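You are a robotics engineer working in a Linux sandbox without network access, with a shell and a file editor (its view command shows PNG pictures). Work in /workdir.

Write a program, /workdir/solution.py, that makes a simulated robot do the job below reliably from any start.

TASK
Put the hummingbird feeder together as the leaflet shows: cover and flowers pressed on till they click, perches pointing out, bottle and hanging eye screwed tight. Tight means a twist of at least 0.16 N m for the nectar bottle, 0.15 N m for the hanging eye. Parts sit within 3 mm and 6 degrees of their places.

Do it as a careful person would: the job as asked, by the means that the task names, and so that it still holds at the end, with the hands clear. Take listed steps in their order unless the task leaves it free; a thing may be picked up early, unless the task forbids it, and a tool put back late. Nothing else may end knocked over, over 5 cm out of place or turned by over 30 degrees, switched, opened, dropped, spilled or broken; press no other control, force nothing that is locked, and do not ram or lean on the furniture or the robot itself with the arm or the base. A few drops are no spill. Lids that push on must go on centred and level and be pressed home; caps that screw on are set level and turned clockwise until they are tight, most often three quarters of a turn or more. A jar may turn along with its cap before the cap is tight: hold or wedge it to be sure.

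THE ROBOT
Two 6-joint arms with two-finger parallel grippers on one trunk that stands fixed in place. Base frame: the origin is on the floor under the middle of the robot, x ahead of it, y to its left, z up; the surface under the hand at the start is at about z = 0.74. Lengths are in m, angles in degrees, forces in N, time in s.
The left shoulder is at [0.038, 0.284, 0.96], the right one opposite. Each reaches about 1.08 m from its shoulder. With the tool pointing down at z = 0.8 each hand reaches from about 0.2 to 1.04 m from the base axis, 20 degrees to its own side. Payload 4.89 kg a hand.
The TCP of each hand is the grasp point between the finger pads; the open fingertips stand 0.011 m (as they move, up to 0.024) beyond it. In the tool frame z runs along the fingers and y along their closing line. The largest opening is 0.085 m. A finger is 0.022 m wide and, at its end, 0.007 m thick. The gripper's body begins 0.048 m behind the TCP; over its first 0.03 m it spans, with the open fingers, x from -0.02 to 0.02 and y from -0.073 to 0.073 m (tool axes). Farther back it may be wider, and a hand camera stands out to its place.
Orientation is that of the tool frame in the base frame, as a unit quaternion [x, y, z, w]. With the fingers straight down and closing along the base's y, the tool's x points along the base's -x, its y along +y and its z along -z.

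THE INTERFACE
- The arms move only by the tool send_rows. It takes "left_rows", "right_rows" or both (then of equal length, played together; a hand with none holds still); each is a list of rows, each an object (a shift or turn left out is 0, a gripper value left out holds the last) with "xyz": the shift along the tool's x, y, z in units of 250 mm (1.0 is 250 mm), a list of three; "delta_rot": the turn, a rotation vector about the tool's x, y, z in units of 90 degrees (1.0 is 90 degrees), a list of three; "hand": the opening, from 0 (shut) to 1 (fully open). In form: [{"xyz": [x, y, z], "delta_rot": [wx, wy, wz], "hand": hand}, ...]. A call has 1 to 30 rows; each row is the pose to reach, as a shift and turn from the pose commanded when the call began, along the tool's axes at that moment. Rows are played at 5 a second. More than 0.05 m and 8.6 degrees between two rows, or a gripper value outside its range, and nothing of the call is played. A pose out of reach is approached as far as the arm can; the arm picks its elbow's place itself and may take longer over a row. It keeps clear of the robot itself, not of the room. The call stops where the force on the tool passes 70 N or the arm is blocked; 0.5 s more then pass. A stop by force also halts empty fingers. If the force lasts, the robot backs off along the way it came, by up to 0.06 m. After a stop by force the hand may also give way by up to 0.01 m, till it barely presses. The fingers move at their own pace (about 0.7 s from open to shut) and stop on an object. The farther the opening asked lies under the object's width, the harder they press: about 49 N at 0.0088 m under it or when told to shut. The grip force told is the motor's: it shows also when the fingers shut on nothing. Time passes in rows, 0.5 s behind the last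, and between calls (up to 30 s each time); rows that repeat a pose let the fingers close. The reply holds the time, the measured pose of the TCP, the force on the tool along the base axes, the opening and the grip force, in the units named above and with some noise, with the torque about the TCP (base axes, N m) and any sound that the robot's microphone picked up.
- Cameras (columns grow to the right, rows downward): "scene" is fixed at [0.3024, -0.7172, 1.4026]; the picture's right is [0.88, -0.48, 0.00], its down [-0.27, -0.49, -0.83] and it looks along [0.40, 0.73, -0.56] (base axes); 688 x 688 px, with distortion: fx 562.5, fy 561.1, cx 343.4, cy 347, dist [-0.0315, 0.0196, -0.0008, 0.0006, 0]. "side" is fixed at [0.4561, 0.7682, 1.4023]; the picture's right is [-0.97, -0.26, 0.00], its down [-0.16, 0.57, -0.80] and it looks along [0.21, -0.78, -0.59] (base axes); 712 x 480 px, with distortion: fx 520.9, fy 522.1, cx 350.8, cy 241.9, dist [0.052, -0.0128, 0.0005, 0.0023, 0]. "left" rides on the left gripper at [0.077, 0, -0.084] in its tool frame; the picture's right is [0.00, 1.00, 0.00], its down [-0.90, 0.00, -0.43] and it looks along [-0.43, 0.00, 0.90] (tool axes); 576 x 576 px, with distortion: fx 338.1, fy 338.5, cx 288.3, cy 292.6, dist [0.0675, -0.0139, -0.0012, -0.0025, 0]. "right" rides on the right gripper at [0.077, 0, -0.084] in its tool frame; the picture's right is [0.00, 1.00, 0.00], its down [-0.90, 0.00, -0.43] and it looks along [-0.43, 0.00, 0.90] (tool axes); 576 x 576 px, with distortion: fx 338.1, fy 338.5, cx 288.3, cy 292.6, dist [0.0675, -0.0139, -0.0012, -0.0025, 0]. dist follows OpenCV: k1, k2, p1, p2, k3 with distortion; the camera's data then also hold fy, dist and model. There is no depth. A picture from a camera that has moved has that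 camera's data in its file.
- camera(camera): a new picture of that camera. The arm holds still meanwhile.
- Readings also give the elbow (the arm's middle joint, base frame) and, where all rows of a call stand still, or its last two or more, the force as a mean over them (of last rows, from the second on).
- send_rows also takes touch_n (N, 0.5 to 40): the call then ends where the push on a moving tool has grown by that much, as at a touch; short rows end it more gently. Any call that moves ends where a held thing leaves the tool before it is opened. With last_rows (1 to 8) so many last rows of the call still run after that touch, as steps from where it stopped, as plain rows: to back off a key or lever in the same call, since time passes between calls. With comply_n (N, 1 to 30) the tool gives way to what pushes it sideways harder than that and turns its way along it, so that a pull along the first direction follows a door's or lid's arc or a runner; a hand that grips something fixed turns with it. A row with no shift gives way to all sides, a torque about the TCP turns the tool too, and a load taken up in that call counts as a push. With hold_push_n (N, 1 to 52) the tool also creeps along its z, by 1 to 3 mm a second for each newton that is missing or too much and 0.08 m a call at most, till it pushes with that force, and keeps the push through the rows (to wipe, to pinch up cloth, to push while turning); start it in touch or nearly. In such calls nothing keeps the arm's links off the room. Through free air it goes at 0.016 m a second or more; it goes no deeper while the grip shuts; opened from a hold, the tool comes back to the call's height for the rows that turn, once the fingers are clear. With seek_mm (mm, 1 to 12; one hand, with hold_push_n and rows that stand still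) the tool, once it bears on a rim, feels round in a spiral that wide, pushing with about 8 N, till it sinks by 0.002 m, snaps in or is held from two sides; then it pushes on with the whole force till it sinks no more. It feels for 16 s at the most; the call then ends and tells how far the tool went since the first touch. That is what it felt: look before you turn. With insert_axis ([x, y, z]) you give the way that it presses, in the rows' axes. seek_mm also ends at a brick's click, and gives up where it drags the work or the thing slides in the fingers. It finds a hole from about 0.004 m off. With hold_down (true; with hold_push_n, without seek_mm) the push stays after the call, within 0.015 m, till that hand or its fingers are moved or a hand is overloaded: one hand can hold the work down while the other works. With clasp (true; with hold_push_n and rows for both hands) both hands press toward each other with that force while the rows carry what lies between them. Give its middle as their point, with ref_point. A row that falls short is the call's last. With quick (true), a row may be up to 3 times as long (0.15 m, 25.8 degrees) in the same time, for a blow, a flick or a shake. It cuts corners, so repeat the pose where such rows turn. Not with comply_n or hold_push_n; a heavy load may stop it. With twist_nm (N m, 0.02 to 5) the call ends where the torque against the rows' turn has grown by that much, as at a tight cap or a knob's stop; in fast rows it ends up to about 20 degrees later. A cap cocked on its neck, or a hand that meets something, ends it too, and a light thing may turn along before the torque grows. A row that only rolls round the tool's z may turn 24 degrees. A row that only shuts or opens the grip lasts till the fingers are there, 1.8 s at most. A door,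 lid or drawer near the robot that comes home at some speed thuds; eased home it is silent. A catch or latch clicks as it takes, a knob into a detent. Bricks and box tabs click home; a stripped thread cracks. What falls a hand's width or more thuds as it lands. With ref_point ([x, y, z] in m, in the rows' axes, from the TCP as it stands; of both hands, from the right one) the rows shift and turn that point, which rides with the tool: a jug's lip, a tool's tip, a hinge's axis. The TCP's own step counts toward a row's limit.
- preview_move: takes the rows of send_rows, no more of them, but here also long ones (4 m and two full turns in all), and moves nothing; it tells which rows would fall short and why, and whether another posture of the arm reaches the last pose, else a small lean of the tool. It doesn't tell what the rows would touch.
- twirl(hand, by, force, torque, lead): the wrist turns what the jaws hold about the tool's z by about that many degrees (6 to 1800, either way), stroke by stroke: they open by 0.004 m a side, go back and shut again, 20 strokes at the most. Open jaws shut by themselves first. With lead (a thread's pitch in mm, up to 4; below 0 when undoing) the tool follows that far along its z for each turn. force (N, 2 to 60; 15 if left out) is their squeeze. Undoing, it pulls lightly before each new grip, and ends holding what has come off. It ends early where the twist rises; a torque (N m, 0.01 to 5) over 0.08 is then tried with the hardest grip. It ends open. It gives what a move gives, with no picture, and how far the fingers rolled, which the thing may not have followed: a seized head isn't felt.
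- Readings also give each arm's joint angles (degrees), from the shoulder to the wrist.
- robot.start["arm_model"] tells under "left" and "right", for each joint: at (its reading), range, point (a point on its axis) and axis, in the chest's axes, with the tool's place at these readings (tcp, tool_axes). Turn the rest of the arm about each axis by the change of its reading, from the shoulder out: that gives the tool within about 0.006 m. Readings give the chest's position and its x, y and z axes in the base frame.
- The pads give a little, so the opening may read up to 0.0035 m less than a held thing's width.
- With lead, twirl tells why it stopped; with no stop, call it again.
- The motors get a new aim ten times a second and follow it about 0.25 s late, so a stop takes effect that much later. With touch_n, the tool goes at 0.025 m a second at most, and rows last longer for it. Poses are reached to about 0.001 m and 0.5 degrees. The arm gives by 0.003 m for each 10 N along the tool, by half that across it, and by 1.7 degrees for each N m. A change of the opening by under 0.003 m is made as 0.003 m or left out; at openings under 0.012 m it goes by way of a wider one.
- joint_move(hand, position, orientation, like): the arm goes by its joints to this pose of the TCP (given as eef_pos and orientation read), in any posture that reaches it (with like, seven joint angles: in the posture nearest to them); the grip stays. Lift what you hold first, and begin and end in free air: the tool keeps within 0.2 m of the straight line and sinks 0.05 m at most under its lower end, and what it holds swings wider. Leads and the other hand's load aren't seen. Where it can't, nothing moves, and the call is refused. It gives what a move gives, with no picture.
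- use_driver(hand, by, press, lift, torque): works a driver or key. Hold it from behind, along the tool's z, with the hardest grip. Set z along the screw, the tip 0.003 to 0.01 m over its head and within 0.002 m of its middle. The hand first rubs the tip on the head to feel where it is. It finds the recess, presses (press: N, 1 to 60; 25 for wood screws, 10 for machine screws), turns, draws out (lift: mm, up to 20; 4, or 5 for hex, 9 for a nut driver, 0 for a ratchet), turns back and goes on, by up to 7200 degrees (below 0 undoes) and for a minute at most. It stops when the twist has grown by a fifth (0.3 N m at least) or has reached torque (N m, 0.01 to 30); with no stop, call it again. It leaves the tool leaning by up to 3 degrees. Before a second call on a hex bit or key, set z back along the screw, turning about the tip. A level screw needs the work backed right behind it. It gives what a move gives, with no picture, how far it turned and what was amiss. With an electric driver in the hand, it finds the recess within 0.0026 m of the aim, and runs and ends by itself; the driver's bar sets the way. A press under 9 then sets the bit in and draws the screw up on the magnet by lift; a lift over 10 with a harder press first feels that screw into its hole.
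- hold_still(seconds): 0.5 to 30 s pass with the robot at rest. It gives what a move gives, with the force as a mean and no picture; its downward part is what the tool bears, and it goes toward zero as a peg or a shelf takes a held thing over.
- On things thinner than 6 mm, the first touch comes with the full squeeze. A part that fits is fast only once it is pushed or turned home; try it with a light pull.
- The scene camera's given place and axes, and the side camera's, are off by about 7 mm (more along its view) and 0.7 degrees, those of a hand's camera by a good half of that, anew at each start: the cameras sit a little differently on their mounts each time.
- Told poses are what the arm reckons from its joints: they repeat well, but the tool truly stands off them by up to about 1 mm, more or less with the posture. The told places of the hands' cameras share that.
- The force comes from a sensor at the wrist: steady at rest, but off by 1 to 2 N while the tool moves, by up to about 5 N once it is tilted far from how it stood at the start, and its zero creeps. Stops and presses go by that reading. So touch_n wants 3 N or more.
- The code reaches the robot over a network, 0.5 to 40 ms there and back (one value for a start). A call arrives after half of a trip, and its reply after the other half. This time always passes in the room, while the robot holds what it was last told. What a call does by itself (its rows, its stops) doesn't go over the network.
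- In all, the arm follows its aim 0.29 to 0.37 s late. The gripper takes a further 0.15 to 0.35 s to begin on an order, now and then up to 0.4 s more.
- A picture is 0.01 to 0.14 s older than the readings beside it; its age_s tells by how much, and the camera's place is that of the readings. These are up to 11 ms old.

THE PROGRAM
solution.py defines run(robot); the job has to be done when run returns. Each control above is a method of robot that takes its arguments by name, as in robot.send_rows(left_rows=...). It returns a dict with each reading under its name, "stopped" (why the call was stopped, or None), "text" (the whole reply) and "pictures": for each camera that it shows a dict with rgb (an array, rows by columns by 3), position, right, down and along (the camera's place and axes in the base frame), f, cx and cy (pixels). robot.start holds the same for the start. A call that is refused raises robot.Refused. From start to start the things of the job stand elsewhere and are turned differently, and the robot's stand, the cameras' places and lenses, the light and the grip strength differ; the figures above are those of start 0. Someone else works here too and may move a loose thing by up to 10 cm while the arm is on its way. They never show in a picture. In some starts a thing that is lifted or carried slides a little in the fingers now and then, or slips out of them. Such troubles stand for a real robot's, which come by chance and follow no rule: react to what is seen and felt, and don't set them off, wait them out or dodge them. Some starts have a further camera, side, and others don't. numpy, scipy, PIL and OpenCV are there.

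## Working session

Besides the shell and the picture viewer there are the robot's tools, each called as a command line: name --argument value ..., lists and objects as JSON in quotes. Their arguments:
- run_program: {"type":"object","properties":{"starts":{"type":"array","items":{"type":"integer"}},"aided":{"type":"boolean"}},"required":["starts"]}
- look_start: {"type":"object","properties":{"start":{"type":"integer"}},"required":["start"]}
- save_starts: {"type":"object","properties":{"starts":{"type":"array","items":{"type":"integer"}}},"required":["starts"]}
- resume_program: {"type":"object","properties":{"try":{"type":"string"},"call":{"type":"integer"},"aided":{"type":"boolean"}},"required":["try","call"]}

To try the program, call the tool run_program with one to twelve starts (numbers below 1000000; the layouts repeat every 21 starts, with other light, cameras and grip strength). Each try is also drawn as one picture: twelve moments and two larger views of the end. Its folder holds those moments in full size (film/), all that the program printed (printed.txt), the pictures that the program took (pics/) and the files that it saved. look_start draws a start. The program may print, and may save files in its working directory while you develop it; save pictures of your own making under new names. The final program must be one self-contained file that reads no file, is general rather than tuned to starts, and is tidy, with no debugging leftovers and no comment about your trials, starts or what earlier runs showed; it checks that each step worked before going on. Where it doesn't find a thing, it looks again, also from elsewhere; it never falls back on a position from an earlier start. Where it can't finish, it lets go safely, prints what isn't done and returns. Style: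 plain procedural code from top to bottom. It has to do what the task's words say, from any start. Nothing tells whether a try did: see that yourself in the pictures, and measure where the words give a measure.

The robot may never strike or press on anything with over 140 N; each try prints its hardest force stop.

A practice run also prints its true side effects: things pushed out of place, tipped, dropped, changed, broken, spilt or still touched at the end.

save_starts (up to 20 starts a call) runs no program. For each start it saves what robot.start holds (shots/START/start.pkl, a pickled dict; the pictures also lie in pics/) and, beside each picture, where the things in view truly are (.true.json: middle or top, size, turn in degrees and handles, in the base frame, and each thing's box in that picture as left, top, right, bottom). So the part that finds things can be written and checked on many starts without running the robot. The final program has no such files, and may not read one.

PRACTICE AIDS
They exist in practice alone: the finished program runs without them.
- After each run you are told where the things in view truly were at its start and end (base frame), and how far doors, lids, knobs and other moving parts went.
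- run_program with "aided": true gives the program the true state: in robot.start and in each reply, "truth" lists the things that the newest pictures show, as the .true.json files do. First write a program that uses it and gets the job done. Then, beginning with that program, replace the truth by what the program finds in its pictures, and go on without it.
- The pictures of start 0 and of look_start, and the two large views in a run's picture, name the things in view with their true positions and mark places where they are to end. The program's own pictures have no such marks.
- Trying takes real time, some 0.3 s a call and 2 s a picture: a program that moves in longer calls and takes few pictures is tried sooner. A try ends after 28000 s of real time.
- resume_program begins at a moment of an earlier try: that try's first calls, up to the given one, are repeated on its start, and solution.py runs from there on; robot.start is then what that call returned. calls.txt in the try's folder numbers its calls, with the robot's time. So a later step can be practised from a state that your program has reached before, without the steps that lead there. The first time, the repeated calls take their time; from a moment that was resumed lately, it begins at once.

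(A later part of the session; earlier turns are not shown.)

```bash
cd /workdir; cat src/b_arm.py
```

```text
# ---------------------------------------------------------------- the hands and arms

def fingertip(opening):
    """How far the fingertips stand beyond the TCP."""
    return np.sqrt(57.15 ** 2 - (opening / 2 - 5.3) ** 2) - 32.4


def hand_boxes(opening):
    """Boxes round the pad, finger, links, body and camera, for the tool's side with positive y."""
    tip, half = fingertip(opening), opening / 2
    return np.array([[-11, 11, half, half + 7.5, tip - 19, tip],
                     [-11, 11, half, half + 17, tip - 37, tip - 19],
                     [-20, 20, max(half - 11, 0), half + 31, -48, tip - 37],
                     [-38, 38, 0, max(half + 31, 60), -140, -48],
                     [38, 102, 0, 26, -128, -72]])


def hand_points(opening, count=2):
    grids = [np.meshgrid(*[np.linspace(a, b, count) for a, b in part.reshape(3, 2)]) for part in hand_boxes(opening)]
    points = np.vstack([np.stack(grid, -1).reshape(-1, 3) for grid in grids])
    return np.vstack([points, points * (1, -1, 1)])


def hand_gap(tool, boxes, points):
    """The least distance between the hand's boxes and points."""
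    local = placed(inv(tool), points)
    local[:, 1] = np.abs(local[:, 1])
    outside = np.maximum(np.maximum(boxes[:, None, 0::2] - local, local - boxes[:, None, 1::2]), 0)
    return np.sqrt((outside ** 2).sum(2).min())


def arm_pose(hand, angles):
    """The tool's pose and the joints' places and axes for six joint angles."""
    model = world["arms"][hand]
    pose, points, axes = world["chest"], [], []
    for angle, at, point, axis in zip(angles, model["at"], model["point"], model["axis"]):
        points.append(placed(pose, point))
        axes.append(pose[:3, :3] @ axis)
        pose = pose @ about(point, turn(*axis * (angle - at)))
    return pose @ model["tool"], np.array(points), np.array(axes)


def arm_angles(hand, tool):
    """Joint angles that reach a pose with some room to their limits, or None."""
    model = world["arms"][hand]
    angles = model["at"].copy()
    for _ in range(30):
        pose, points, axes = arm_pose(hand, angles)
        error = np.r_[tool[:3, 3] - pose[:3, 3], 300 * np.radians(turn_of(tool @ inv(pose)))]
        if norm(error) < 0.5:
            angles[5] = (angles[5] + 180) % 360 - 180
            room = np.minimum(angles - model["range"][:, 0], model["range"][:, 1] - angles)
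            return angles if room.min() > 6 and room[2] > 14 and 20 < angles[4] < 160 else None
        slopes = np.vstack([np.cross(axes, pose[:3, 3] - points).T, 300 * axes.T])
        step = np.degrees(slopes.T @ np.linalg.solve(slopes @ slopes.T + 100 * np.eye(6), error))
        angles += step / max(1, np.abs(step[:5]).max() / 25)
        angles[2] = max(angles[2], 8)
    return None


def outward(hand, point):
    """The level direction from the arm's first joint to a point."""
    way = (point - placed(world["chest"], world["arms"][hand]["point"][0])) * (1, 1, 0)
    return way / norm(way)


def tool_of(hand):
    pose = shift(*1000 * np.array(world["reply"][hand + "_eef_pos"]))
    pose[:3, :3] = Rotation.from_quat(world["reply"][hand + "_orientation"]).as_matrix()
    return pose


def angles_of(hand):
    return np.delete(world["reply"][hand + "_joint angles"], 2)


def opening_of(hand):
    return 1000 * world["reply"][hand + "_gripper_width"]


def load_on(hand):
    """The upward force on the tool and the twist about the upright."""
    return np.array([world["reply"][hand + "_contact_force"][2], world["reply"][hand + "_moment"][2]])


def send(hand, poses, opening=None, **options):
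    """Moves the tool through poses, counted from where it is measured. Tells whether it got through."""
    for first in range(0, len(poses), 30):
        rows, start = [], inv(poses[first - 1] if first else tool_of(hand))
        for pose in poses[first:first + 30]:
            rows.append({"xyz": list((start @ pose)[:3, 3] / 250), "delta_rot": list(turn_of(start @ pose) / 90)})
            if opening is not None:
                rows[-1]["hand"] = float(np.clip(opening / WIDE, 0, 1))
        reply = world["reply"] = world["robot"].send_rows(**{hand + "_rows": rows}, **options)
        world["clicked"] |= any("heard" in line and ("snap" in line or "click" in line)
                                for line in reply["text"].splitlines())
        if hand in held:
            held[hand]["pose"] = tool_of(hand) @ held[hand]["grip"]
        if reply["stopped"]:
            world["slipped"] |= "left the tool" in reply["stopped"]
            return False
    return True


def move(hand, goal, opening=None, step=45.0, **options):
    """Moves the tool in a straight line and lets it settle."""
    return send(hand, between(tool_of(hand), goal, step) + [goal], opening, **options)


def set_fingers(hand, opening):
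    send(hand, [tool_of(hand)] * 2, opening)
    return opening_of(hand)


def shortfall(hand, tool):
    """How far the hand, with what it holds, hangs under the height at which it clears everything."""
    points = hand_points(0)
    if hand in held:
        points = np.vstack([points, placed(held[hand]["grip"], SKIN[held[hand]["kind"]])])
    tops = [placed(thing["pose"], SKIN[thing["kind"]])[:, 2].max() for thing in things if "seat" in thing]
    return max(0.0, max([TABLE + 55] + tops) + 20 - placed(tool, points)[:, 2].min())


def overhead(hand, tool):
    """The pose over this one that clears everything, drawn in toward the arm as far as reach demands."""
    raised = shift(z=shortfall(hand, tool)) @ tool
    for pull in range(0, 161, 20):
        pose = shift(*-pull * outward(hand, tool[:3, 3])) @ raised
        angles = arm_angles(hand, pose)
        if angles is not None:
            return pose, angles
    return raised, None


def travel(hand, goal, opening=None, alone=True):
    """Goes up, across with each joint turning evenly, and down to the goal. The other arm makes room first."""
    if alone:
        park(OTHER[hand])
    start = tool_of(hand)
    if norm(goal[:3, 3] - start[:3, 3]) < 25 and norm(turn_of(inv(start) @ goal)) < 10:
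        return move(hand, goal, opening)
    (first, first_angles), (last, last_angles) = overhead(hand, start), overhead(hand, goal)
    if last_angles is None:
        return False
    if first_angles is None:
        first_angles = angles_of(hand)
    count = len(between(first, last)) + int(abs(last_angles[5] - first_angles[5]) // 180) * 20
    across = [arm_pose(hand, angles)[0] for angles in np.linspace(first_angles, last_angles, count + 2)[1:-1]]
    poses = [start]
    for pose in [first] + [shift(z=shortfall(hand, pose)) @ pose for pose in across] + [last, goal]:
        if not np.allclose(pose, poses[-1], atol=1e-4):
            poses += between(poses[-1], pose, 48.0, 8.4)
    return send(hand, poses[1:] + [goal], opening)


def park(hand):
    pose = shift(480, 400 * SIDE[hand], 1020) @ DOWN
    if norm(tool_of(hand)[:3, 3] - pose[:3, 3]) > 30:
        travel(hand, pose, alone=False)
```

```bash
cd /workdir; cat src/c_see.py
```

```text
# ---------------------------------------------------------------- seeing

def read_picture(hand, picture, tool, opening):
    """Undoes the lens and the colour cast, and marks the parts' colours and what the fingers hide."""
    focal, centre = picture["f"], np.array([picture["cx"], picture["cy"]])
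    lens = np.array([[focal, 0, centre[0]], [0, picture["fy"], centre[1]], [0, 0, 1]])
    plain = np.array([[focal, 0, centre[0]], [0, focal, centre[1]], [0, 0, 1]])
    rgb = cv2.undistort(picture["rgb"], lens, np.array(picture["dist"], float), None, plain).astype(np.float32)
    sample = rgb[::4, ::4].reshape(-1, 3)
    grey = sample[(sample.max(1) > 90) & (np.ptp(sample, axis=1) < 0.28 * sample.max(1))]
    rgb /= np.median(grey / grey.mean(1, keepdims=True), axis=0)
    smooth = cv2.GaussianBlur(rgb, (0, 0), 0.7)
    r, g, b = np.moveaxis(smooth, 2, 0)
    rosy, warm = (r - g) / (r + 12), (g - b) / (r + 12)
    masks = {"green": (g - np.maximum(r, b)) / (g + 12) > 0.17,
             "yellow": (warm > 0.42) & (g > 0.66 * r) & (r > 0.95 * g),
             "red": (rosy > 0.36) & (warm < 0.13)}
    masks["pink"] = (rosy > 0.05) & (warm < 0.3 * rosy) & ~masks["red"]
    masks["wood"] = (rosy > 0.1) & (warm > 0.15) & ~masks["yellow"]
    for colour, mask in masks.items():
        mask = mask.astype(np.uint8)
        if colour in ("pink", "wood"):
            mask = cv2.morphologyEx(cv2.medianBlur(mask, 5), cv2.MORPH_OPEN, np.ones((4, 4), np.uint8), anchor=(1, 1))
        borders = cv2.findContours(mask, cv2.RETR_EXTERNAL, cv2.CHAIN_APPROX_NONE)[0]
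        masks[colour] = cv2.drawContours(mask, borders, -1, 1, cv2.FILLED) > 0
    masks["pink"] &= ~masks["red"]
    view = {"hand": hand, "camera": camera_pose(picture), "tool": tool, "focal": focal, "centre": centre,
            "rgb": rgb, "masks": masks}
    tip, half = fingertip(opening), opening / 2
    pad = box(-12, 12, half - 0.5, half + 9, tip - 40, tip + 1)
    pads = paint(outlines(view, [pad, pad * (1, -1, 1)], tool), rgb.shape[:2])
    dark = (smooth.max(2) < 75) & (np.ptp(smooth, axis=2) < 14)
    view["hidden"] = grown(dark | pads, 1)
    covered = view["hidden"].copy()
    view["edges"] = {}
    for colour, mask in masks.items():
        view["edges"][colour] = find_edges(rgb, mask, covered)
        covered |= mask
    view["covered"] = covered
    return view


def camera_pose(picture):
    pose = shift(*1000 * np.array(picture["position"]))
    pose[:3, :3] = Rotation.from_matrix(np.array([picture["right"], picture["down"], picture["along"]]).T).as_matrix()
    return pose


def look(hand):
    picture = world["robot"].camera(camera=hand)["pictures"][hand]
    return read_picture(hand, picture, tool_of(hand), opening_of(hand))


def find_edges(rgb, mask, covered):
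    """Points on a mask's border, to a fraction of a pixel, with their outward directions."""
    borders = cv2.findContours(mask.astype(np.uint8), cv2.RETR_EXTERNAL, cv2.CHAIN_APPROX_NONE)[0]
    points = np.vstack([np.zeros((0, 2), int)] + [border[::2, 0] for border in borders if len(border) > 20])
    soft = cv2.GaussianBlur(mask.astype(np.float32), (0, 0), 1.5)
    normals = -np.stack([cv2.Sobel(soft, cv2.CV_32F, *order)[points[:, 1], points[:, 0]]
                         for order in ((1, 0), (0, 1))], 1)
    normals /= norm(normals, axis=1, keepdims=True) + 1e-9
    probes = points[:, None] + np.arange(-2, 3.1, 0.5)[:, None] * normals[:, None]
    colours = np.stack([map_coordinates(rgb[..., k], probes[..., ::-1].T, order=1, mode="nearest").T
                        for k in range(3)], 2)
    contrast = colours[:, :1] - colours[:, -1:]
    share = ((colours - colours[:, -1:]) * contrast).sum(2) / ((contrast ** 2).sum(2) + 1e-6)
    points = points + (np.clip(share, 0, 1).sum(1, keepdims=True) / 2 - 2.25) * normals
    column, row = np.clip(np.round(probes[:, -1]).astype(int), 0, len(mask) - 1).T
    keep = (points.min(1) > 4) & (points.max(1) < len(mask) - 5) & ~(mask | covered)[row, column]
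    return points[keep], normals[keep]


def camera_of(view):
    return view["camera"] @ world["mount error"][view["hand"]]


def project(view, points):
    local = placed(inv(camera_of(view)), points)
    return view["centre"] + view["focal"] * local[..., :2] / np.maximum(local[..., 2:], 20)


def on_level(view, pixel, height):
    """The point at a height that a pixel shows."""
    camera = camera_of(view)
    ray = camera[:3, :3] @ np.r_[(pixel - view["centre"]) / view["focal"], 1]
    return camera[:3, 3] + ray * (height - camera[2, 3]) / min(ray[2], -1e-3)


def outlines(view, pieces, pose):
    return [cv2.convexHull(project(view, placed(pose, piece)).astype(np.float32))[:, 0] for piece in pieces]


def paint(polygons, size, corner=(0, 0), scale=1.0):
    """The pixels whose middles lie within any of the convex polygons."""
    fine = np.zeros((3 * size[0], 3 * size[1]), np.uint8)
    for polygon in polygons:
        cv2.fillConvexPoly(fine, np.round(((polygon - corner) * scale * 3 + 1) * 16).astype(np.int32), 1, shift=4)
    return fine[1::3, 1::3] > 0


def grown(mask, radius):
    return cv2.dilate(mask.astype(np.uint8), cv2.getStructuringElement(cv2.MORPH_ELLIPSE, (2 * radius + 1,) * 2)) > 0


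def stencil(view, kind, pose, scale=1.0):
    """A thing's silhouette and a band round it, with the picture's pixel at their corner."""
    polygons = outlines(view, SHAPES[kind][COLOUR[kind]], pose)
    low, high = np.vstack(polygons).min(0), np.vstack(polygons).max(0)
    band = int(np.clip(round(0.07 * (high - low).max() * scale), 2, 6))
    corner = np.floor(low - (band + 1) / scale)
    size = np.ceil((high - corner) * scale).astype(int)[::-1] + band + 2
    inside = paint(polygons, size, corner, scale)
    return inside, grown(inside, band) & ~inside, corner


def cut_out(image, corner, size, scale=1.0, border=0.0):
    if scale < 1:
        image = cv2.blur(image.astype(np.float32), (int(0.5 / scale) * 2 + 1,) * 2)
    mapping = np.array([[scale, 0, -scale * corner[0]], [0, scale, -scale * corner[1]]])
    return cv2.warpAffine(image.astype(np.float32), mapping, (int(size[1]), int(size[0])), borderValue=border)


def in_sight(view, kind, pose):
    local = placed(inv(camera_of(view)), middle_of(kind, pose))
    return 40 < local[2] and norm(local) < 560 and np.abs(local[:2]).max() < 0.85 * local[2]


def same_place(thing, kind, pose):
    return COLOUR[thing["kind"]] == COLOUR[kind] and norm(middle_of(thing["kind"], thing["pose"]) - middle_of(kind, pose)) < 16


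def silhouettes(view, colour, listed):
    """The outlines of what the listed things have of a colour."""
    return [polygon for thing in listed
            if colour in SHAPES[thing["kind"]] and placed(inv(camera_of(view)), thing["pose"][:3, 3])[2] > 60
            for polygon in outlines(view, SHAPES[thing["kind"]][colour], thing["pose"])]


def likeness(views, kind, pose):
    """How well the pictures show a thing at a pose (1 at best), and in how many it would be seen."""
    scores, weights = [0.0], [1e-6]
    others = [thing for thing in things if not same_place(thing, kind, pose)]
    for view in views:
        if in_sight(view, kind, pose):
            inside, band, corner = stencil(view, kind, pose)
            own = cut_out(view["masks"][COLOUR[kind]], corner, inside.shape) > 0
            clear = ~grown(paint(silhouettes(view, COLOUR[kind], others), inside.shape, corner), 2)
            shown = clear & (own | (cut_out(view["covered"], corner, inside.shape, border=1.0) == 0))
            band &= clear & (own | (cut_out(view["hidden"], corner, inside.shape, border=1.0) == 0))
            if shown[inside].mean() > 0.3 and band.any():
                scores.append(own[inside & shown].mean() - own[band].mean())
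                weights.append(shown[inside].mean())
    return np.average(scores, weights=weights), sum(weights)


def outline_gaps(view, colour, pieces, pose, gate):
    """For the edges near a shape's outline: their distance from it, its normal and its point in space."""
    corners = [placed(pose, piece) for piece in pieces]
    pixels = [project(view, piece) for piece in corners]
    edges, normals = view["edges"][colour]
    near = ((edges > np.vstack(pixels).min(0) - gate) & (edges < np.vstack(pixels).max(0) + gate)).all(1)
    edges, normals = edges[near], normals[near]
    gaps, across, points = np.full(len(edges), np.inf), np.zeros((len(edges), 2)), np.zeros((len(edges), 3))
    for corner, pixel in zip(corners, pixels):
        starts = cv2.convexHull(pixel.astype(np.float32), returnPoints=False)[:, 0]
        ends = np.roll(starts, -1)
        sides = pixel[ends] - pixel[starts]
        lengths = norm(sides, axis=1) + 1e-9
        out = sides[:, ::-1] * (1, -1) / lengths[:, None]
        heights = np.where(lengths > 1e-3, edges @ out.T - (out * pixel[starts]).sum(1), -np.inf)
        nearer = heights.max(1) < gaps
        k = heights.argmax(1)[nearer]
        share = np.clip(((edges[nearer] - pixel[starts[k]]) * sides[k]).sum(1) / lengths[k] ** 2, 0, 1)[:, None]
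        gaps[nearer], across[nearer] = heights.max(1)[nearer], out[k]
        points[nearer] = (1 - share) * corner[starts[k]] + share * corner[ends[k]]
    keep = (np.abs(gaps) < gate) & ((across * normals).sum(1) > 0.5)
    return gaps[keep], across[keep], points[keep]


def fit(views, kind, pose, spread, axes=np.eye(3), pivot=None, calibrate=False):
    """Moves a shape till its outlines lie on the pictures' edges.

    spread tells how far it may be off along the axes and about them, through its middle or a pivot.
    The outlines may also swell a little, as blur makes them. With calibrate, the camera's place on
    its mount is found as well.
    """
    views = [view for view in views if in_sight(view, kind, pose)]
    firmness = 1 / np.r_[spread, 0.5, [4] * 3, [0.5] * 3][:13 if calibrate else 7]
    total = np.zeros(len(firmness))
    for gate in (30, 30, 20) * calibrate + (14, 14, 10, 7, 5, 3, 3, 2, 2):
        middle = middle_of(kind, pose) if pivot is None else pivot
        rows, wanted = [np.diag(firmness)], [-firmness * total]
        for view in views:
            camera = camera_of(view)
            for colour in SHAPES[kind].keys() & view["edges"].keys():
                gaps, across, points = outline_gaps(view, colour, SHAPES[kind][colour], pose, gate)
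                local = placed(inv(camera), points)
                pull = np.c_[across, -(across * local[:, :2]).sum(1) / local[:, 2]] * view["focal"] / local[:, 2:]
                force = pull @ camera[:3, :3].T
                slopes = np.c_[force @ axes, np.radians(np.cross(points - middle, force)) @ axes, np.ones(len(gaps)),
                               -pull, -np.radians(np.cross(local, pull))][:, :len(total)]
                weights = (1 - (gaps / gate) ** 2) / max(1.0, gate / 3) * (0.3 if colour == "pink" else 1.0)
                rows.append(slopes * weights[:, None])
                wanted.append((gaps - total[6]) * weights)
        step = np.linalg.lstsq(np.vstack(rows), np.concatenate(wanted), rcond=None)[0]
        total += step
        pose = shift(*axes @ step[:3]) @ about(middle, turn(*axes @ step[3:6])) @ pose
        if calibrate:
            hand = views[0]["hand"]
            world["mount error"][hand] = world["mount error"][hand] @ shift(*step[7:10]) @ turn(*step[10:])
    return pose


FLAT = (30, 30, 0.05, 0.05, 0.05, 30)  # the spread of a thing that lies flat on its support
LEANING = (30, 30, 6, 12, 12, 30)       # and of one that may lean on another


def lying(kind, down, yaw, point, level):
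    """The pose of a thing that lies on a level with its middle over a point."""
    pose = turn(z=yaw) @ turn_onto(down, -UP)
    middle = middle_of(kind, pose)
    return shift(point[0] - middle[0], point[1] - middle[1], level - placed(pose, SKIN[kind])[:, 2].min()) @ pose


def settle(views, kind, pose):
    """Fits a thing as lying flat or, where several pictures show that clearly better, as leaning."""
    pose = fit(views, kind, pose, FLAT)
    score, seen = likeness(views, kind, pose)
    if seen > 1.2 and score < 0.85 and kind not in ("basin", "base"):
        leaning = fit(views, kind, pose, LEANING)
        better = likeness(views, kind, leaning)[0]
        if better > score + 0.05 and placed(leaning, SKIN[kind])[:, 2].min() > TABLE - 2 - 0.04 * np.ptp(SKIN[kind]):
            return leaning, better - 0.04
    return pose, score


def guesses(view, kind, blob, fresh, level):
    """For each way to lie and each turn, the place in a blob where a thing's silhouette matches best."""
    spot = np.array([blob[0] + blob[2] / 2, blob[1] + blob[3] / 2])
    span = np.ptp(SKIN[kind], axis=0).max() * view["focal"] / norm(on_level(view, spot, level) - camera_of(view)[:3, 3])
    if fresh[blob[1]:blob[1] + blob[3], blob[0]:blob[0] + blob[2]].sum() < 0.04 * span ** 2:
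        return []
    scale = min(1.0, 48 / span)
    corner, size = blob[:2] - span, np.ceil((blob[[3, 2]] + 2 * span) * scale)
    own = cut_out(fresh, corner, size, scale)
    signs = own - (1 - cut_out(view["covered"], corner, size, scale, border=1.0))
    found = []
    for down, period in LIES[kind]:
        for yaw in range(0, period, 15):
            height = middle_of(kind, lying(kind, down, 0, (0, 0), level))[2]
            pose = lying(kind, down, yaw, on_level(view, spot, height), level)
            inside, band, origin = stencil(view, kind, pose, scale)
            if (np.array(inside.shape) <= size).all():
                match = (cv2.matchTemplate(signs, inside.astype(np.float32), cv2.TM_CCORR) / inside.sum()
                         - cv2.matchTemplate(own, band.astype(np.float32), cv2.TM_CCORR) / band.sum())
                _, score, _, best = cv2.minMaxLoc(match)
                point = on_level(view, spot + corner + np.array(best) / scale - origin, height)
                found.append((score, kind, lying(kind, down, yaw, point, level)))
    return found


def on_table(point):
    return 470 < point[0] < 1100 and abs(point[1]) < 600


def identify(view, views, colour, blob, fresh):
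    """The thing that explains a blob of colour best in all the pictures, or None."""
    point = on_level(view, blob[:2] + blob[2:4] / 2, TABLE + 12)
    if not on_table(point) or norm(point - camera_of(view)[:3, 3]) > 520:
        return None
    kinds = [kind for kind in world["kinds"] if COLOUR[kind] == colour]
    found = [guess for kind in kinds for guess in guesses(view, kind, blob, fresh, TABLE)]
    if any(norm((point - base["pose"][:3, 3])[:2]) < 90 for base in loose("base")):
        found += [guess for kind in kinds if kind in ("flower", "perch", "eye")
                  for guess in guesses(view, kind, blob, fresh, TABLE + 31)]
    tried, best = [], {"score": 0.55}
    for score, kind, pose in sorted(found, key=lambda guess: -guess[0]):
        before = [at for other, at in tried if other == kind]
        if score > 0.1 and len(before) < 4 and all(abs(pose[2, 3] - at[2, 3]) > 1 or norm(turn_of(inv(at) @ pose)) > 35
                                                   for at in before):
            tried.append((kind, pose))
            pose, score = settle(views, kind, fit([view], kind, pose, FLAT))
            score -= 0.02 * (pose[2, 2] < 0.99)
            if score > best["score"] and likeness(views, kind, pose)[1] > 0.55:
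                best = {"kind": kind, "pose": pose, "score": score}
    return best if "kind" in best else None


def unexplained(view, colour):
    """The pixels of a colour that belong to no known thing."""
    return view["masks"][colour] & ~grown(paint(silhouettes(view, colour, things), view["hidden"].shape), 3)


def take_stock(views, colours=("green", "yellow", "red", "pink", "wood")):
    """Brings the list of things up to date: follows those that moved a little, drops those that are gone, adds new ones."""
    for thing in [thing for kind in world["kinds"] for thing in loose(kind)]:
        score, seen = likeness(views, thing["kind"], thing["pose"])
        if seen > 0.55 and score < 0.75:
            forget(thing)
            pose, score = settle(views, thing["kind"], thing["pose"])
            if score > 0.35:
                things.append(thing)
                set_pose(thing, pose if score > 0.55 else thing["pose"])
    for colour in colours:
        blobs = [(view, blob) for view in views
                 for blob in cv2.connectedComponentsWithStats(unexplained(view, colour).astype(np.uint8))[2][1:] if blob[4] > 60]
        for view, blob in sorted(blobs, key=lambda pair: norm(pair[1][:2] + pair[1][2:4] / 2 - pair[0]["centre"] * (1, 0.75))):
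            while True:
                thing = identify(view, views, colour, blob, unexplained(view, colour))
                if thing is None or not add(thing):
                    break


def add(thing):
    """Lists a newly seen thing, unless it is one that is listed there already."""
    if any(same_place(other, thing["kind"], thing["pose"]) for other in things):
        return False
    if thing["kind"] == "base":
        for other in loose("base"):
            forget(other)
        thing["pose"] = max((thing["pose"] @ quarter for quarter in QUARTERS), key=lambda pose: pose[:3, 0] @ world["heading"])
    things.append(thing)
    set_pose(thing, thing["pose"])
    return True


def facing(hand, orientation, point, distance, spot=(0, -0.23)):
    """The pose, turned like orientation and high enough, whose camera has a point at a spot of its picture."""
    ray = orientation[:3, :3] @ world["mount"][:3, :3] @ np.r_[spot, 1] / norm(np.r_[spot, 1])
    pose = shift(*point - ray * distance - placed(orientation, world["mount"][:3, 3])) @ orientation
    return shift(*ray * shortfall(hand, pose) / min(ray[2], -0.5)) @ pose


def look_at(hand, point, distance, yaw=0, spot=(0, -0.23), least_lean=0):
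    """Takes a picture of a point, with the tool leaning outward as far as reach demands. Gives a list of views."""
    for lean in range(least_lean, 51, 10):
        orientation = turn(*lean * np.cross(outward(hand, point), UP)) @ turn(z=yaw) @ DOWN
        pose = facing(hand, orientation, point, distance, spot)
        if arm_angles(hand, pose) is not None:
            return [look(hand)] if travel(hand, pose, None if hand in held else WIDE) else []
    return []
```

```bash
cd /workdir; cat src/d_plan.py
```

```text
def survey(yaw=0):
    """Pictures of the whole work top, by each hand for its own side."""
    return [view for hand in HANDS for x, y in ((620, 340), (900, 340), (900, 110), (620, 110))
            for view in look_at(hand, np.array([x, y * SIDE[hand], TABLE]), 370, yaw)]


def look_round(point):
    """Looks at a place from two sides."""
    hand = next(iter(held), "left" if point[1] > 0 else "right")
    take_stock(look_at(hand, point, 290, -45) + look_at(hand, point, 290, 45))


def find(kind, count=1):
    """The loose things of a kind, after looking all over the table again if too few are known."""
    for yaw in (0, 50, -50):
        if len(loose(kind)) < count:
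            take_stock(survey(yaw))
    if not loose(kind):
        raise RuntimeError(f"no {kind} is to be seen")
    return loose(kind)


def follow(thing, views):
    """Measures a thing afresh. If it isn't there as it was, looks for it close by and tells so."""
    pose = fit(views, thing["kind"], thing["pose"], FLAT)
    if likeness(views, thing["kind"], pose)[0] > 0.72:
        set_pose(thing, pose)
        return True
    forget(thing)
    look_round(middle_of(thing["kind"], thing["pose"]))
    return False


def calibrate(hand):
    """Finds how a hand's camera sits on its mount, from pictures of one large part from near and far and all sides."""
    for _ in range(3):
        thing = min(find("basin") + find("cover"), key=lambda thing: norm(thing["pose"][:2, 3] - (500, 0)))
        kind, point = thing["kind"], middle_of(thing["kind"], thing["pose"])
        views = [view for yaw, distance, spot in ((-135, 170, (0, -0.3)), (-90, 310, (-0.1, -0.4)), (-45, 170, (0.25, -0.3)),
                                                  (45, 170, (0, -0.3)), (90, 310, (0.1, -0.4)), (135, 170, (-0.25, -0.3)))
                 for view in look_at(hand, point, distance, yaw, spot)]
        pose = fit(views, kind, lying(kind, -UP, turn_of(thing["pose"])[2], point, TABLE), FLAT, calibrate=True)
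        if len(views) > 3 and all(likeness([view], kind, pose)[0] > 0.8 for view in views):
            set_pose(thing, pose)
            return
        world["mount error"][hand] = np.eye(4)
        take_stock(views[-1:])
    raise RuntimeError(f"the {hand} camera's pictures don't agree")


# ---------------------------------------------------------------- choosing grips and places

def pinches(kind):
    """Tool poses in a part's own frame that pinch it, each with its width and whether it holds the low end."""
    found = []
    for low, table in ((False, PINCHES), (True, LOW_PINCHES)):
        for width, height, past, radius, yaws, leans in table.get(kind, []):
            for lean in leans:
                side = -1 if lean < 0 else 1
                corner = shift(side * ((11 + past) * min(abs(lean), 90) / 90 - 11), radius, -height if low else height)
                pose = corner @ turn(y=-lean) @ shift(x=11 * side) @ DOWN @ shift(z=-fingertip(width))
                found += [{"pose": turn(x=180 * low) @ turn(z=yaw) @ pose, "width": width, "low": low, "lean": abs(lean)}
                          for yaw in yaws]
    return found


def rough_pinches(thing):
    """Pinches from above that hold a thing as it lies, well enough to carry it to a better place."""
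    kind, found = thing["kind"], []
    points, middle = placed(thing["pose"], SKIN[kind]), middle_of(kind, thing["pose"])
    floor = max(points[:, 2].min() + 2, points[:, 2].max() - 40)
    heading = max(thing["pose"][:2, 0], thing["pose"][:2, 2], key=norm)
    for yaw in np.degrees(np.arctan2(heading[1], heading[0])) + ALL_ROUND:
        for lean in LEANS + (-55, 55):
            for offset in range(-36, 37, 9):
                frame = shift(*middle[:2], floor + 11 * abs(np.sin(np.radians(lean)))) @ turn(z=yaw) @ shift(x=offset)
                frame = frame @ turn(y=lean) @ DOWN
                local = placed(inv(frame), points)
                local = local[(np.abs(local[:, 0]) < 13) & (local[:, 2] < 2)]
                if len(local) and 3 < np.ptp(local[:, 1]) < WIDE - 16:
                    low, high = local[:, 1].min(), local[:, 1].max()
                    spots = np.array([local[np.abs(local[:, 1] - side) < 0.7].mean(0) for side in (low, high)])
                    skew = angle_between(spots[1] - spots[0], (0, 1, 0))
                    if skew < 15 and np.abs(spots[:, 0]).max() < 8 and spots[:, 2].max() < -2:
                        pose = inv(thing["pose"]) @ frame @ shift(0, (low + high) / 2, -fingertip(high - low))
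                        found.append({"pose": pose, "width": high - low, "low": False, "lean": 30 + skew + abs(offset) / 2})
    return found


def backed(tool, height):
    """The tool drawn back along its fingers till it is so much higher."""
    return tool @ shift(z=height / min(tool[2, 2], -0.5))


def posture(hand, tool):
    """What it costs that the tool leans, that the wrist is rolled and that the camera looks flatly."""
    roll = angle_between(-tool[:3, 0], outward(hand, tool[:3, 3]))
    sight = angle_between(tool[:3, :3] @ (-77, 0, 170), -UP)
    return angle_between(tool[:3, 2], -UP) + 0.04 * roll + 0.5 * max(0.0, sight - 35)


def obstacles(but):
    return [placed(thing["pose"], SKIN[thing["kind"]]) for thing in things if thing is not but]


def strain(hand, tool, start, width, opening, clouds):
    """What it costs to come to a pose from a start: little room and a stretched arm. Infinite if it can't be done."""
    corners = placed(tool, np.vstack([hand_points(width), hand_points(opening)]))
    if corners[:, 2].min() < TABLE + 0.8:
        return np.inf
    # The leaflet leans back somewhere behind the parts.
    cost = max(0.0, (corners[:, 0] - 0.45 * (corners[:, 2] - TABLE)).max() - max(980, tool[0, 3] + 12))
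    boxes = np.vstack([hand_boxes(opening), hand_boxes(width)[:1]])
    way = between(tool, start, 18.0)
    for points in clouds:
        points = points[norm(points - tool[:3, 3], axis=1) < 230]
        if len(points):
            gap = min(hand_gap(pose, boxes, points) for pose in [tool] + way)
            if gap < 1.2:
                return np.inf
            cost += 3 * max(0.0, 9 - gap)
    points = np.vstack(clouds + [np.zeros((1, 3))])
    for pose in (shift(z=25) @ tool, tool, start):
        angles = arm_angles(hand, pose)
        if angles is None:
            return np.inf
        joints = np.vstack([arm_pose(hand, angles)[1][2:], placed(pose, 150 * -UP)])
        links = np.vstack([np.linspace(a, b, 7) for a, b in zip(joints, joints[1:])])
        if links[:, 2].min() < TABLE + 75 or cKDTree(links).query(points, distance_upper_bound=72)[0].min() < 72:
            return np.inf
        cost += 0.4 * max(0.0, 35 - angles[2])
    top, angles = overhead(hand, start)
    if angles is None or any(hand_gap(pose, boxes, points) < 8 for pose in between(start, top, 30.0)):
        return np.inf
    return cost


def plan_place(hand, thing, grip, width, goals):
    """The cost and the number of the goal at which a part, so gripped, is best put down."""
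    clouds = obstacles(thing)
    tools = [goal @ inv(grip) for goal in goals]
    best = (np.inf, None)
    for bound, k in sorted((posture(hand, tool), k) for k, tool in enumerate(tools)):
        if bound > min(best[0] - 12, 85):
            break
        cost = bound + strain(hand, tools[k], shift(z=45) @ tools[k], width, width + 8, clouds)
        if cost < best[0] and not bumps(thing, goals[k]):
            best = (cost, k)
    return best


def bumps(thing, pose):
    """Whether a part, lowered to a pose, would meet a loose thing other than the basin."""
    own = placed(pose, SKIN[thing["kind"]])
    others = np.vstack([placed(other["pose"], SKIN[other["kind"]]) for other in things if other is not thing
                        and "seat" not in other and other["kind"] not in ("basin", "base")] + [np.zeros((1, 3))])
    others = others[others[:, 2] > own[:, 2].min() - 5]
    return len(others) > 0 and cKDTree(own[:, :2]).query(others[:, :2], distance_upper_bound=5)[0].min() < 5


def plan_meeting(giver, kind, giving, width):
    """The taker's pinch and the part's pose at which the hands meet in a V, or None."""
    taker, options = OTHER[giver], []
    for pinch in pinches(kind):
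        spread = angle_between(giving[:3, 2], pinch["pose"][:3, 2])
        if not pinch["low"] and 55 < spread < 170:
            alike = abs(giving[:3, 1] @ pinch["pose"][:3, 1])
            options.append((pinch["lean"] + 25 * alike + 0.3 * abs(spread - 90), pinch))
    own = placed(giving, np.vstack([hand_points(width, 5), hand_points(width + 12, 5)]))
    height = max([TABLE + 60] + [points[:, 2].max() for points in obstacles(None) if points[:, 2].min() < TABLE + 160]) + 100
    for _, pinch in sorted(options, key=lambda option: option[0]):
        taking = pinch["pose"]
        boxes = np.vstack([hand_boxes(pinch["width"]), hand_boxes(pinch["width"] + 18)])
        if min(hand_gap(taking @ shift(z=-back), boxes, own) for back in (0, 15, 30)) < 3:
            continue
        across, down = giving[:3, 2] - taking[:3, 2], giving[:3, 2] + taking[:3, 2]
        frame = np.eye(4)
        frame[1, :3], frame[2, :3] = -SIDE[giver] * across / norm(across), -down / norm(down)
        frame[0, :3] = np.cross(frame[1, :3], frame[2, :3])
        for pitch in (0, -25, 20):
            pose = shift(600, 0, height) @ turn(y=pitch) @ frame @ shift(*-(giving[:3, 3] + taking[:3, 3]) / 2)
            poses = [(hand, pose @ tool @ shift(z=-back)) for hand, tool in ((giver, giving), (taker, taking)) for back in (0, 80)]
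            if all(arm_angles(hand, tool) is not None for hand, tool in poses):
                return pinch, pose
    return None


def plan_pick(choice, hands, goals, near=None):
    """The best thing to pick up, with hand, pinch and opening, or None. Poses like near are preferred.

    The pinch lets the thing be put at one of the goals; with no goals, it only has to hold.
    """
    kind, options = choice[0]["kind"], []
    for thing in choice:
        for pinch in pinches(kind) + ([] if goals else rough_pinches(thing)):
            tool = thing["pose"] @ pinch["pose"]
            if tool[2, 2] < -0.5:
                extra = (50 if pinch["low"] else pinch["lean"]) + (0 if near is None else 0.1 * norm(turn_of(inv(near) @ tool)))
                options += [(posture(hand, tool) + extra, hand, thing, pinch, tool) for hand in hands]
    clouds = {id(thing): obstacles(thing) for thing in choice}
    least, best = np.inf, None
    for bound, hand, thing, pinch, tool in sorted(options, key=lambda option: option[0]):
        if bound > least - 2:
            break
        width, own = pinch["width"], placed(thing["pose"], SKIN[kind])
        if arm_angles(hand, tool) is None or hand_gap(tool, hand_boxes(width + 8)[1:], own) < 1:
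            continue
        cost, play = min((bound + 16 - play + strain(hand, tool, backed(tool, 68), width, width + play, clouds[id(thing)]), play)
                         for play in (16, 9))
        if cost < least - 2:
            if not goals or (plan_meeting(hand, kind, pinch["pose"], width) if pinch["low"] else
                             plan_place(hand, thing, inv(pinch["pose"]), width, goals)[1] is not None):
                least, best = cost, (hand, thing, pinch, width + play)
    return best


def free_spot(thing, wanted):
    """The place within easy reach of both arms that has most room round it, up to the room wanted."""
    spots = np.array([(x, y) for x in range(560, 781, 10) for y in range(-200, 201, 10)] + [thing["pose"][:2, 3]])
    room = np.full(len(spots), float(wanted))
    for other in things:
        if other is not thing:
            gaps = cKDTree(placed(other["pose"], SKIN[other["kind"]])[:, :2]).query(spots)[0]
            room = np.minimum(room, gaps - (25 if other["kind"] in ("bottle", "moat", "eye") else 0))
    worth = room - 0.08 * norm(spots - (640, 0), axis=1)
    worth[-1] += 8 if 560 < spots[-1, 0] < 780 and abs(spots[-1, 1]) < 200 else -np.inf
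    return spots[worth.argmax()]
```

```bash
cd /workdir; cat src/e_do.py
```

```text
# ---------------------------------------------------------------- picking and placing

def take(hand, thing, width):
    """Shuts the fingers on a thing, gently on the thin moat, and tells whether they hold it."""
    opening = set_fingers(hand, width - 5 if thing["kind"] == "moat" else 0)
    if not max(width - 4, 0.8) < opening < width + 3.5:
        return False
    thing["grip"], thing["width"] = inv(tool_of(hand)) @ thing["pose"], opening
    held[hand], world["slipped"] = thing, False
    return True


def release(hand, play=8):
    set_fingers(hand, held[hand]["width"] + play)
    del held.pop(hand)["grip"]


def still_held(hand):
    """Whether the hand holds its part. One that has slipped out is looked for."""
    if hand in held and (world["slipped"] or opening_of(hand) < max(held[hand]["width"] - 3.5, 0.8)):
        thing = held.pop(hand)
        forget(thing)
        move(hand, shift(z=shortfall(hand, tool_of(hand))) @ tool_of(hand))
        look_round(np.r_[thing["pose"][:2, 3], TABLE])
    return hand in held


def measure_grip(hand, views, slack=0.05):
    """Measures how a part sits in the fingers. It may have slid down and swung between the pads, and be off by slack."""
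    thing, tool = held[hand], tool_of(hand)
    sideways = np.cross(tool[:3, 1], UP) / norm(np.cross(tool[:3, 1], UP))
    axes = np.c_[sideways, tool[:3, 1], np.cross(sideways, tool[:3, 1])]
    pivot = placed(tool, (fingertip(thing["width"]) - 6) * UP)
    pose = fit(views, thing["kind"], thing["pose"], (slack, 0.3 + slack, 4, 0.1 + slack, 1.5, 1 + slack), axes, pivot)
    thing["pose"], thing["grip"] = pose, inv(tool) @ pose


def pick(kind, goals, count=1):
    """Picks up a loose part so that it can be put at one of the goals. Gives the hand that holds it, or None.

    A part that lies too far off or too awkwardly for that is carried to a free spot instead.
    """
    choice = find(kind, count)
    plan = plan_pick(choice, HANDS, goals)
    if plan is None:
        goals = []
        plan = plan_pick(choice, HANDS, goals)
    if plan is None:
        for thing in choice:
            forget(thing)
            look_round(middle_of(kind, thing["pose"]))
        return None
    for _ in range(4):
        hand, thing, pinch, opening = plan
        aimed = thing["pose"] @ pinch["pose"]
        if not travel(hand, backed(aimed, 68), opening):
            return None
        views = [look(hand)]
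        if not follow(thing, views):
            return None
        take_stock(views)
        plan = plan_pick([thing], [hand], goals, aimed)
        if plan is None:
            return None
        pinch, opening = plan[2:]
        tool = thing["pose"] @ pinch["pose"]
        if norm(tool[:3, 3] - aimed[:3, 3]) < 20 and norm(turn_of(inv(aimed) @ tool)) < 25:
            break
    else:
        return None
    send(hand, between(tool_of(hand), backed(tool, 62)) + [backed(tool, 45), backed(tool, 32), backed(tool, 32)], opening)
    move(hand, tool, step=4.0, touch_n=8)
    if norm(tool_of(hand)[:3, 3] - tool[:3, 3]) > 3 or not take(hand, thing, pinch["width"]):
        set_fingers(hand, opening)
        move(hand, backed(tool, 68))
        return None
    thing["lay"] = -thing["pose"][2, :3]
    move(hand, shift(z=25) @ tool, step=10.0)
    if not goals:
        put_down(hand)
    if not still_held(hand):
        return None
    return hand_over(hand) if pinch["low"] else hand


def hand_over(giver):
    """Passes a part to the other hand, which takes it by its top. Gives that hand, or None."""
    taker, thing = OTHER[giver], held[giver]
    kind = thing["kind"]
    for _ in range(3):
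        meeting = plan_meeting(giver, kind, inv(thing["grip"]), thing["width"])
        if meeting is None:
            break
        pinch, pose = meeting
        opening = pinch["width"] + 18
        travel(giver, pose @ inv(thing["grip"]))
        if not still_held(giver):
            return None
        travel(taker, thing["pose"] @ pinch["pose"] @ shift(z=-60), opening, alone=False)
        measure_grip(giver, [look(taker), look(giver)], 2)
        tool = thing["pose"] @ pinch["pose"]
        move(taker, tool @ shift(z=-45))
        arrived = move(taker, tool, step=5.0, touch_n=8)
        if arrived and opening_of(giver) > thing["width"] - 3.5:
            del held[giver]
            grip, width = thing["grip"], thing["width"]
            if take(taker, thing, pinch["width"]):
                set_fingers(giver, width + 12)
                move(giver, tool_of(giver) @ shift(z=-80), step=20.0)
                if not still_held(taker):
                    return None
                measure_grip(taker, [look(taker)], 1)
                return taker
            held[giver], thing["grip"] = thing, grip
            set_fingers(taker, opening)
        move(taker, tool @ shift(z=-80))
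        if not still_held(giver):
            return None
    put_down(giver)
    return None


def lower(hand, goal, height, step):
    """Lowers the held part from a height till it touches or is a little past the goal. Gives its height over the goal."""
    thing = held[hand]
    end = shift(*goal[:3, 3] - thing["pose"][:3, 3]) @ tool_of(hand)
    send(hand, [shift(z=z) @ end for z in np.arange(height, -4, -step)], touch_n=4)
    return thing["pose"][2, 3] - goal[2, 3]


def leave(hand):
    """Lets go and lifts the open hand off."""
    release(hand)
    move(hand, shift(z=45) @ tool_of(hand), step=15.0)


def put_down(hand, goals=None):
    """Sets the held part down at one of the goals, or on a free spot, as it lay before or upright."""
    thing = held[hand]
    if goals is None:
        spot = free_spot(thing, 110)
        goals = [lying(thing["kind"], down, yaw, spot, TABLE) for down in (thing["lay"], -UP) for yaw in ALL_ROUND]
    k = plan_place(hand, thing, thing["grip"], thing["width"], goals)[1]
    goal = goals[k or 0]
    travel(hand, shift(z=15) @ goal @ inv(thing["grip"]))
    if still_held(hand):
        lower(hand, goal, 13, 2.0)
        leave(hand)


def foundation():
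    """The basin, with its cover once that is on."""
    return find("base" if "base" in world["kinds"] else "basin")[-1]


def open_seats(kind):
    """The seats that are still empty, with every turn that the part may have in them."""
    seats = [seat for seat in SEATS[kind]
             if all(norm(seat[:3, 3] - thing["seat"][:3, 3]) > 5 for thing in mounted(kind))]
    yaws = {"perch": [0], "cover": [0, 90, 180, 270]}.get(kind, ALL_ROUND)
    return [seat @ turn(z=yaw) for seat in seats for yaw in yaws]


def insert(hand):
    """Lowers the held part into its seat, aiming a little beside it in turn if it meets the rim. Gives the seat, or None."""
    thing = held[hand]
    kind = thing["kind"]
    rim, free = ENTRY[kind]
    seats = open_seats(kind)
    pace = 2.0 if kind in ("cover", "bottle") else 1.2
    for nudge in ((0, 0), (0, 0), (1, 0), (-1, 0), (0, 1), (0, -1), (2, 0), (-2, 0), (1, 1), (-1, -1), (1, -1), (-1, 1)):
        base = foundation()
        k = plan_place(hand, thing, thing["grip"], thing["width"], [base["pose"] @ seat for seat in seats])[1]
        if k is None:
            return None
        seat, tool = seats[k], base["pose"] @ seats[k] @ inv(thing["grip"])
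        spot = (0, -0.45) if kind in ("cover", "moat", "bottle") else (0, -0.25)
        travel(hand, facing(hand, shift(*-tool[:3, 3]) @ tool, base["pose"][:3, 3] + 30 * UP, 190, spot))
        if not still_held(hand):
            return None
        views = [look(hand)]
        measure_grip(hand, views)
        if not follow(base, views):
            if not loose(base["kind"]):
                return None
            continue
        ahead = np.cross(tool[:3, 1], UP)
        goal = shift(*pace * (nudge[0] * ahead + nudge[1] * tool[:3, 1])) @ base["pose"] @ seat
        arrived = travel(hand, shift(z=rim + 9) @ goal @ inv(thing["grip"]))
        if arrived and lower(hand, goal, rim + 7, 1.2) < free + 0.45 * (rim - free):
            return seat if still_held(hand) else None
        move(hand, shift(z=20) @ tool_of(hand), step=10.0)
        if not still_held(hand):
            return None
    return None


# ---------------------------------------------------------------- pressing and screwing

def press_home(hand, kind, pose):
    """Presses a part with the fingertips till it clicks. Tells whether it is home."""
    opening, height = (46, 12) if kind == "cover" else (0, 22.3)
    tools = [pose @ shift(z=height + fingertip(opening)) @ turn(z=yaw) @ DOWN for yaw in ALL_ROUND]
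    tools.sort(key=lambda tool: norm(turn_of(inv(tool_of(hand)) @ tool)))
    tool = next((tool for tool in tools if arm_angles(hand, tool) is not None), None)
    if tool is None or not travel(hand, shift(z=22) @ tool, opening):
        return False
    rest = load_on(hand)
    send(hand, [shift(z=z) @ tool for z in np.arange(20, -4, -2.0)], touch_n=5)
    depth = 0.0
    while not world["clicked"] and (load_on(hand) - rest)[0] < 50 and depth < 34 and tool_of(hand)[2, 3] > tool[2, 3] - 3:
        depth += 4
        if not send(hand, [shift(z=-4) @ tool_of(hand)] * 2):
            break
    home = abs(tool_of(hand)[2, 3] - tool[2, 3]) < 3 and (world["clicked"] or (load_on(hand) - rest)[0] > 48)
    move(hand, shift(z=depth / 2 + 40) @ tool_of(hand), step=15.0)
    return home


def bear_down(hand, force, rest):
    """Sets the downward push; the arm is the spring."""
    for _ in range(4):
        missing = force - (load_on(hand) - rest)[0]
        if abs(missing) > 3:
            send(hand, [shift(z=-missing / 2.3) @ tool_of(hand)] * 2)


def screw_by(hand, angle, pitch, **options):
    """Turns the held part clockwise about its axis and follows its thread."""
    tool, axis = tool_of(hand), held[hand]["pose"][:3, 3]
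    turns = list(np.linspace(0, angle, int(np.ceil(angle / 8)) + 1)[1:]) + [angle]
    return send(hand, [shift(z=-pitch * a / 360) @ about(axis, turn(z=-a)) @ tool for a in turns], **options)


def screw_tight(hand):
    """Screws the held part on, stroke by stroke. The push keeps the feeder from turning along. Tells whether it is tight."""
    thing = held[hand]
    kind, width = thing["kind"], thing["width"]
    pitch, stroke, clear, most = (3.2, 220, 72, 1500) if kind == "bottle" else (1.0, 180, 42, 3000)
    turned, height = 0.0, PINCHES[kind][0][1] + fingertip(PINCHES[kind][0][0])
    while turned < most:
        rest, roll = load_on(hand), angles_of(hand)[5]
        bear_down(hand, 20, rest)
        ran_free = screw_by(hand, np.clip(roll + 125, 8, 230), pitch, twist_nm=0.08)
        turned += roll - angles_of(hand)[5]
        if not ran_free or (load_on(hand) - rest)[1] > 0.1:
            twist = 0.0
            for force in range(28, 42):
                if twist < TIGHT:
                    bear_down(hand, force, rest)
                    screw_by(hand, 2.5, 0)
                    twist = max(twist, (load_on(hand) - rest)[1])
            if twist > 0.1:
                bear_down(hand, 3, rest)
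                return twist > 0.18 and turned > 200
        bear_down(hand, 3, rest)
        release(hand, clear - width)
        tool = tool_of(hand)
        send(hand, [tool @ turn(z=-a) for a in np.linspace(0, stroke, 11)[1:]] + [tool @ turn(z=-stroke)])
        base = foundation()
        set_pose(base, fit([look(hand)], "base", base["pose"], (3, 3, 0.2, 0.2, 0.2, 10)))
        point = np.r_[base["pose"][:2, 3], max(thing["pose"][2, 3], TABLE + SEATS[kind][0][2, 3])]
        thing["pose"] = shift(*point) @ turn_onto(thing["pose"][:3, 2], UP) @ shift(*-thing["pose"][:3, 3]) @ thing["pose"]
        tool = tool_of(hand)
        move(hand, shift(*point + height * UP) @ turn_onto(tool[:3, 2], -UP) @ shift(*-tool[:3, 3]) @ tool)
        if not take(hand, thing, PINCHES[kind][0][0]):
            set_fingers(hand, clear)
            return False
    return False


# ---------------------------------------------------------------- the steps

def sits_right(hand, thing):
    """Looks whether a part sits on its seat."""
    kind, base = thing["kind"], foundation()
    tall = kind in ("bottle", "moat", "eye")
    point = middle_of(kind, thing["pose"]) * (0.6 if tall else 0) + (base["pose"][:3, 3] + 30 * UP) * (0.4 if tall else 1)
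    views = look_at(hand, point, 260 if tall else 200, least_lean=20 * tall, spot=(0, -0.1 if tall else -0.23))
    if not follow(base, views):
        return False
    pose = fit(views, kind, thing["pose"], (2, 2, 1, 4, 4, 20))
    return likeness(views, kind, pose)[0] > 0.55 and norm(pose[:3, 3] - thing["pose"][:3, 3]) < 5


def site_basin():
    """Stands the basin where both arms reach it and the perches will have room."""
    for _ in range(6):
        basin = foundation()
        spot = free_spot(basin, 150)
        if norm(spot - basin["pose"][:2, 3]) < 25:
            return
        goals = [shift(*spot, TABLE) @ turn(z=yaw) for yaw in ALL_ROUND]
        hand = pick("basin", goals)
        if hand:
            put_down(hand, goals)
            views = look_at(hand, np.r_[spot, TABLE], 260)
            take_stock(views)
    raise RuntimeError("the basin can't be stood where there is room")


def turn_basin_frame():
    """The basin is round: its frame is turned so that the perches will point where there is most room."""
    basin = foundation()
    others = cKDTree(np.vstack(obstacles(basin))[:, :2])
    bars = np.vstack([placed(seat, SKIN["perch"]) for seat in SEATS["perch"]])
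    basin["pose"] = max((shift(*basin["pose"][:3, 3]) @ turn(z=yaw) for yaw in range(0, 90, 10)),
                        key=lambda pose: others.query(placed(pose, bars)[:, :2])[0].min())


def mount(kind):
    """Fetches one part and fixes it in its seat."""
    for _ in range(8):
        if kind == "cover":
            turn_basin_frame()
        goals = [foundation()["pose"] @ seat for seat in open_seats(kind)]
        hand = pick(kind, goals, len(SEATS[kind]) - len(mounted(kind)))
        if hand is None:
            continue
        thing, world["clicked"] = held[hand], False
        seat = insert(hand)
        if seat is None:
            if hand in held:
                put_down(hand)
            continue
        fast = screw_tight(hand) if kind in ("bottle", "eye") else True
        if hand in held:
            leave(hand)
        base = foundation()
        thing["seat"], thing["pose"] = seat, base["pose"] @ seat
        if kind in ("cover", "flower"):
            fast = press_home(hand, kind, thing["pose"])
        if fast and kind == "cover":
            forget(thing)
            base["kind"], base["pose"] = "base", thing["pose"] @ inv(SEATS["cover"][0])
            world["kinds"], world["heading"] = world["kinds"] - {"basin", "cover"} | {"base"}, base["pose"][:3, 0]
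            if follow(base, look_at(hand, base["pose"][:3, 3], 220)) or loose("base"):
                return
            world["kinds"] = world["kinds"] - {"base"} | {"basin", "cover"}
        elif fast and sits_right(hand, thing):
            return
        forget(thing)
        look_round(np.r_[thing["pose"][:2, 3], TABLE])
    raise RuntimeError(f"the {kind} can't be fixed in its place")


def begin(robot):
    things.clear()
    held.clear()
    chest = shift(*1000 * np.array(robot.start["chest position"]))
    chest[:3, :3] = np.array(robot.start["chest axes"]).T
    world.update({"robot": robot, "reply": robot.start, "chest": chest, "arms": {}, "clicked": False, "slipped": False,
                  "kinds": set(SHAPES) - {"base"}, "mount error": {hand: np.eye(4) for hand in HANDS}})
    world["mount"] = inv(tool_of("left")) @ camera_pose(robot.start["pictures"]["left"])
    for hand in HANDS:
        model = robot.start["arm_model"][hand]
        arm = {name: np.delete(np.array(model[name], float), 2, axis=0) for name in ("at", "range", "point", "axis")}
        arm["point"] *= 1000
        arm["axis"] /= norm(arm["axis"], axis=1, keepdims=True)
        arm["tool"] = shift(*1000 * np.array(model["tcp"]))
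        arm["tool"][:3, :3] = np.array(model["tool_axes"]).T
        world["arms"][hand] = arm


def run(robot):
    begin(robot)
    steps = ["cover"] + ["flower"] * 4 + ["perch"] * 4 + ["bottle", "moat", "eye"]
    try:
        views = survey()
        take_stock(views, ["red"])
        for hand in reversed(HANDS):
            calibrate(hand)
        things.clear()
        take_stock(views)
        for kind in dict.fromkeys(steps):
            find(kind, steps.count(kind))
        site_basin()
        for hand in HANDS:
            calibrate(hand)
        while steps:
            mount(steps[0])
            steps.pop(0)
        print("The feeder is put together.")
    except (RuntimeError, robot.Refused) as trouble:
        print(f"Stopped: {trouble}. Not mounted: {', '.join(steps)}.")
        for hand in list(held):
            put_down(hand)
    for hand in HANDS:
        park(hand)
```

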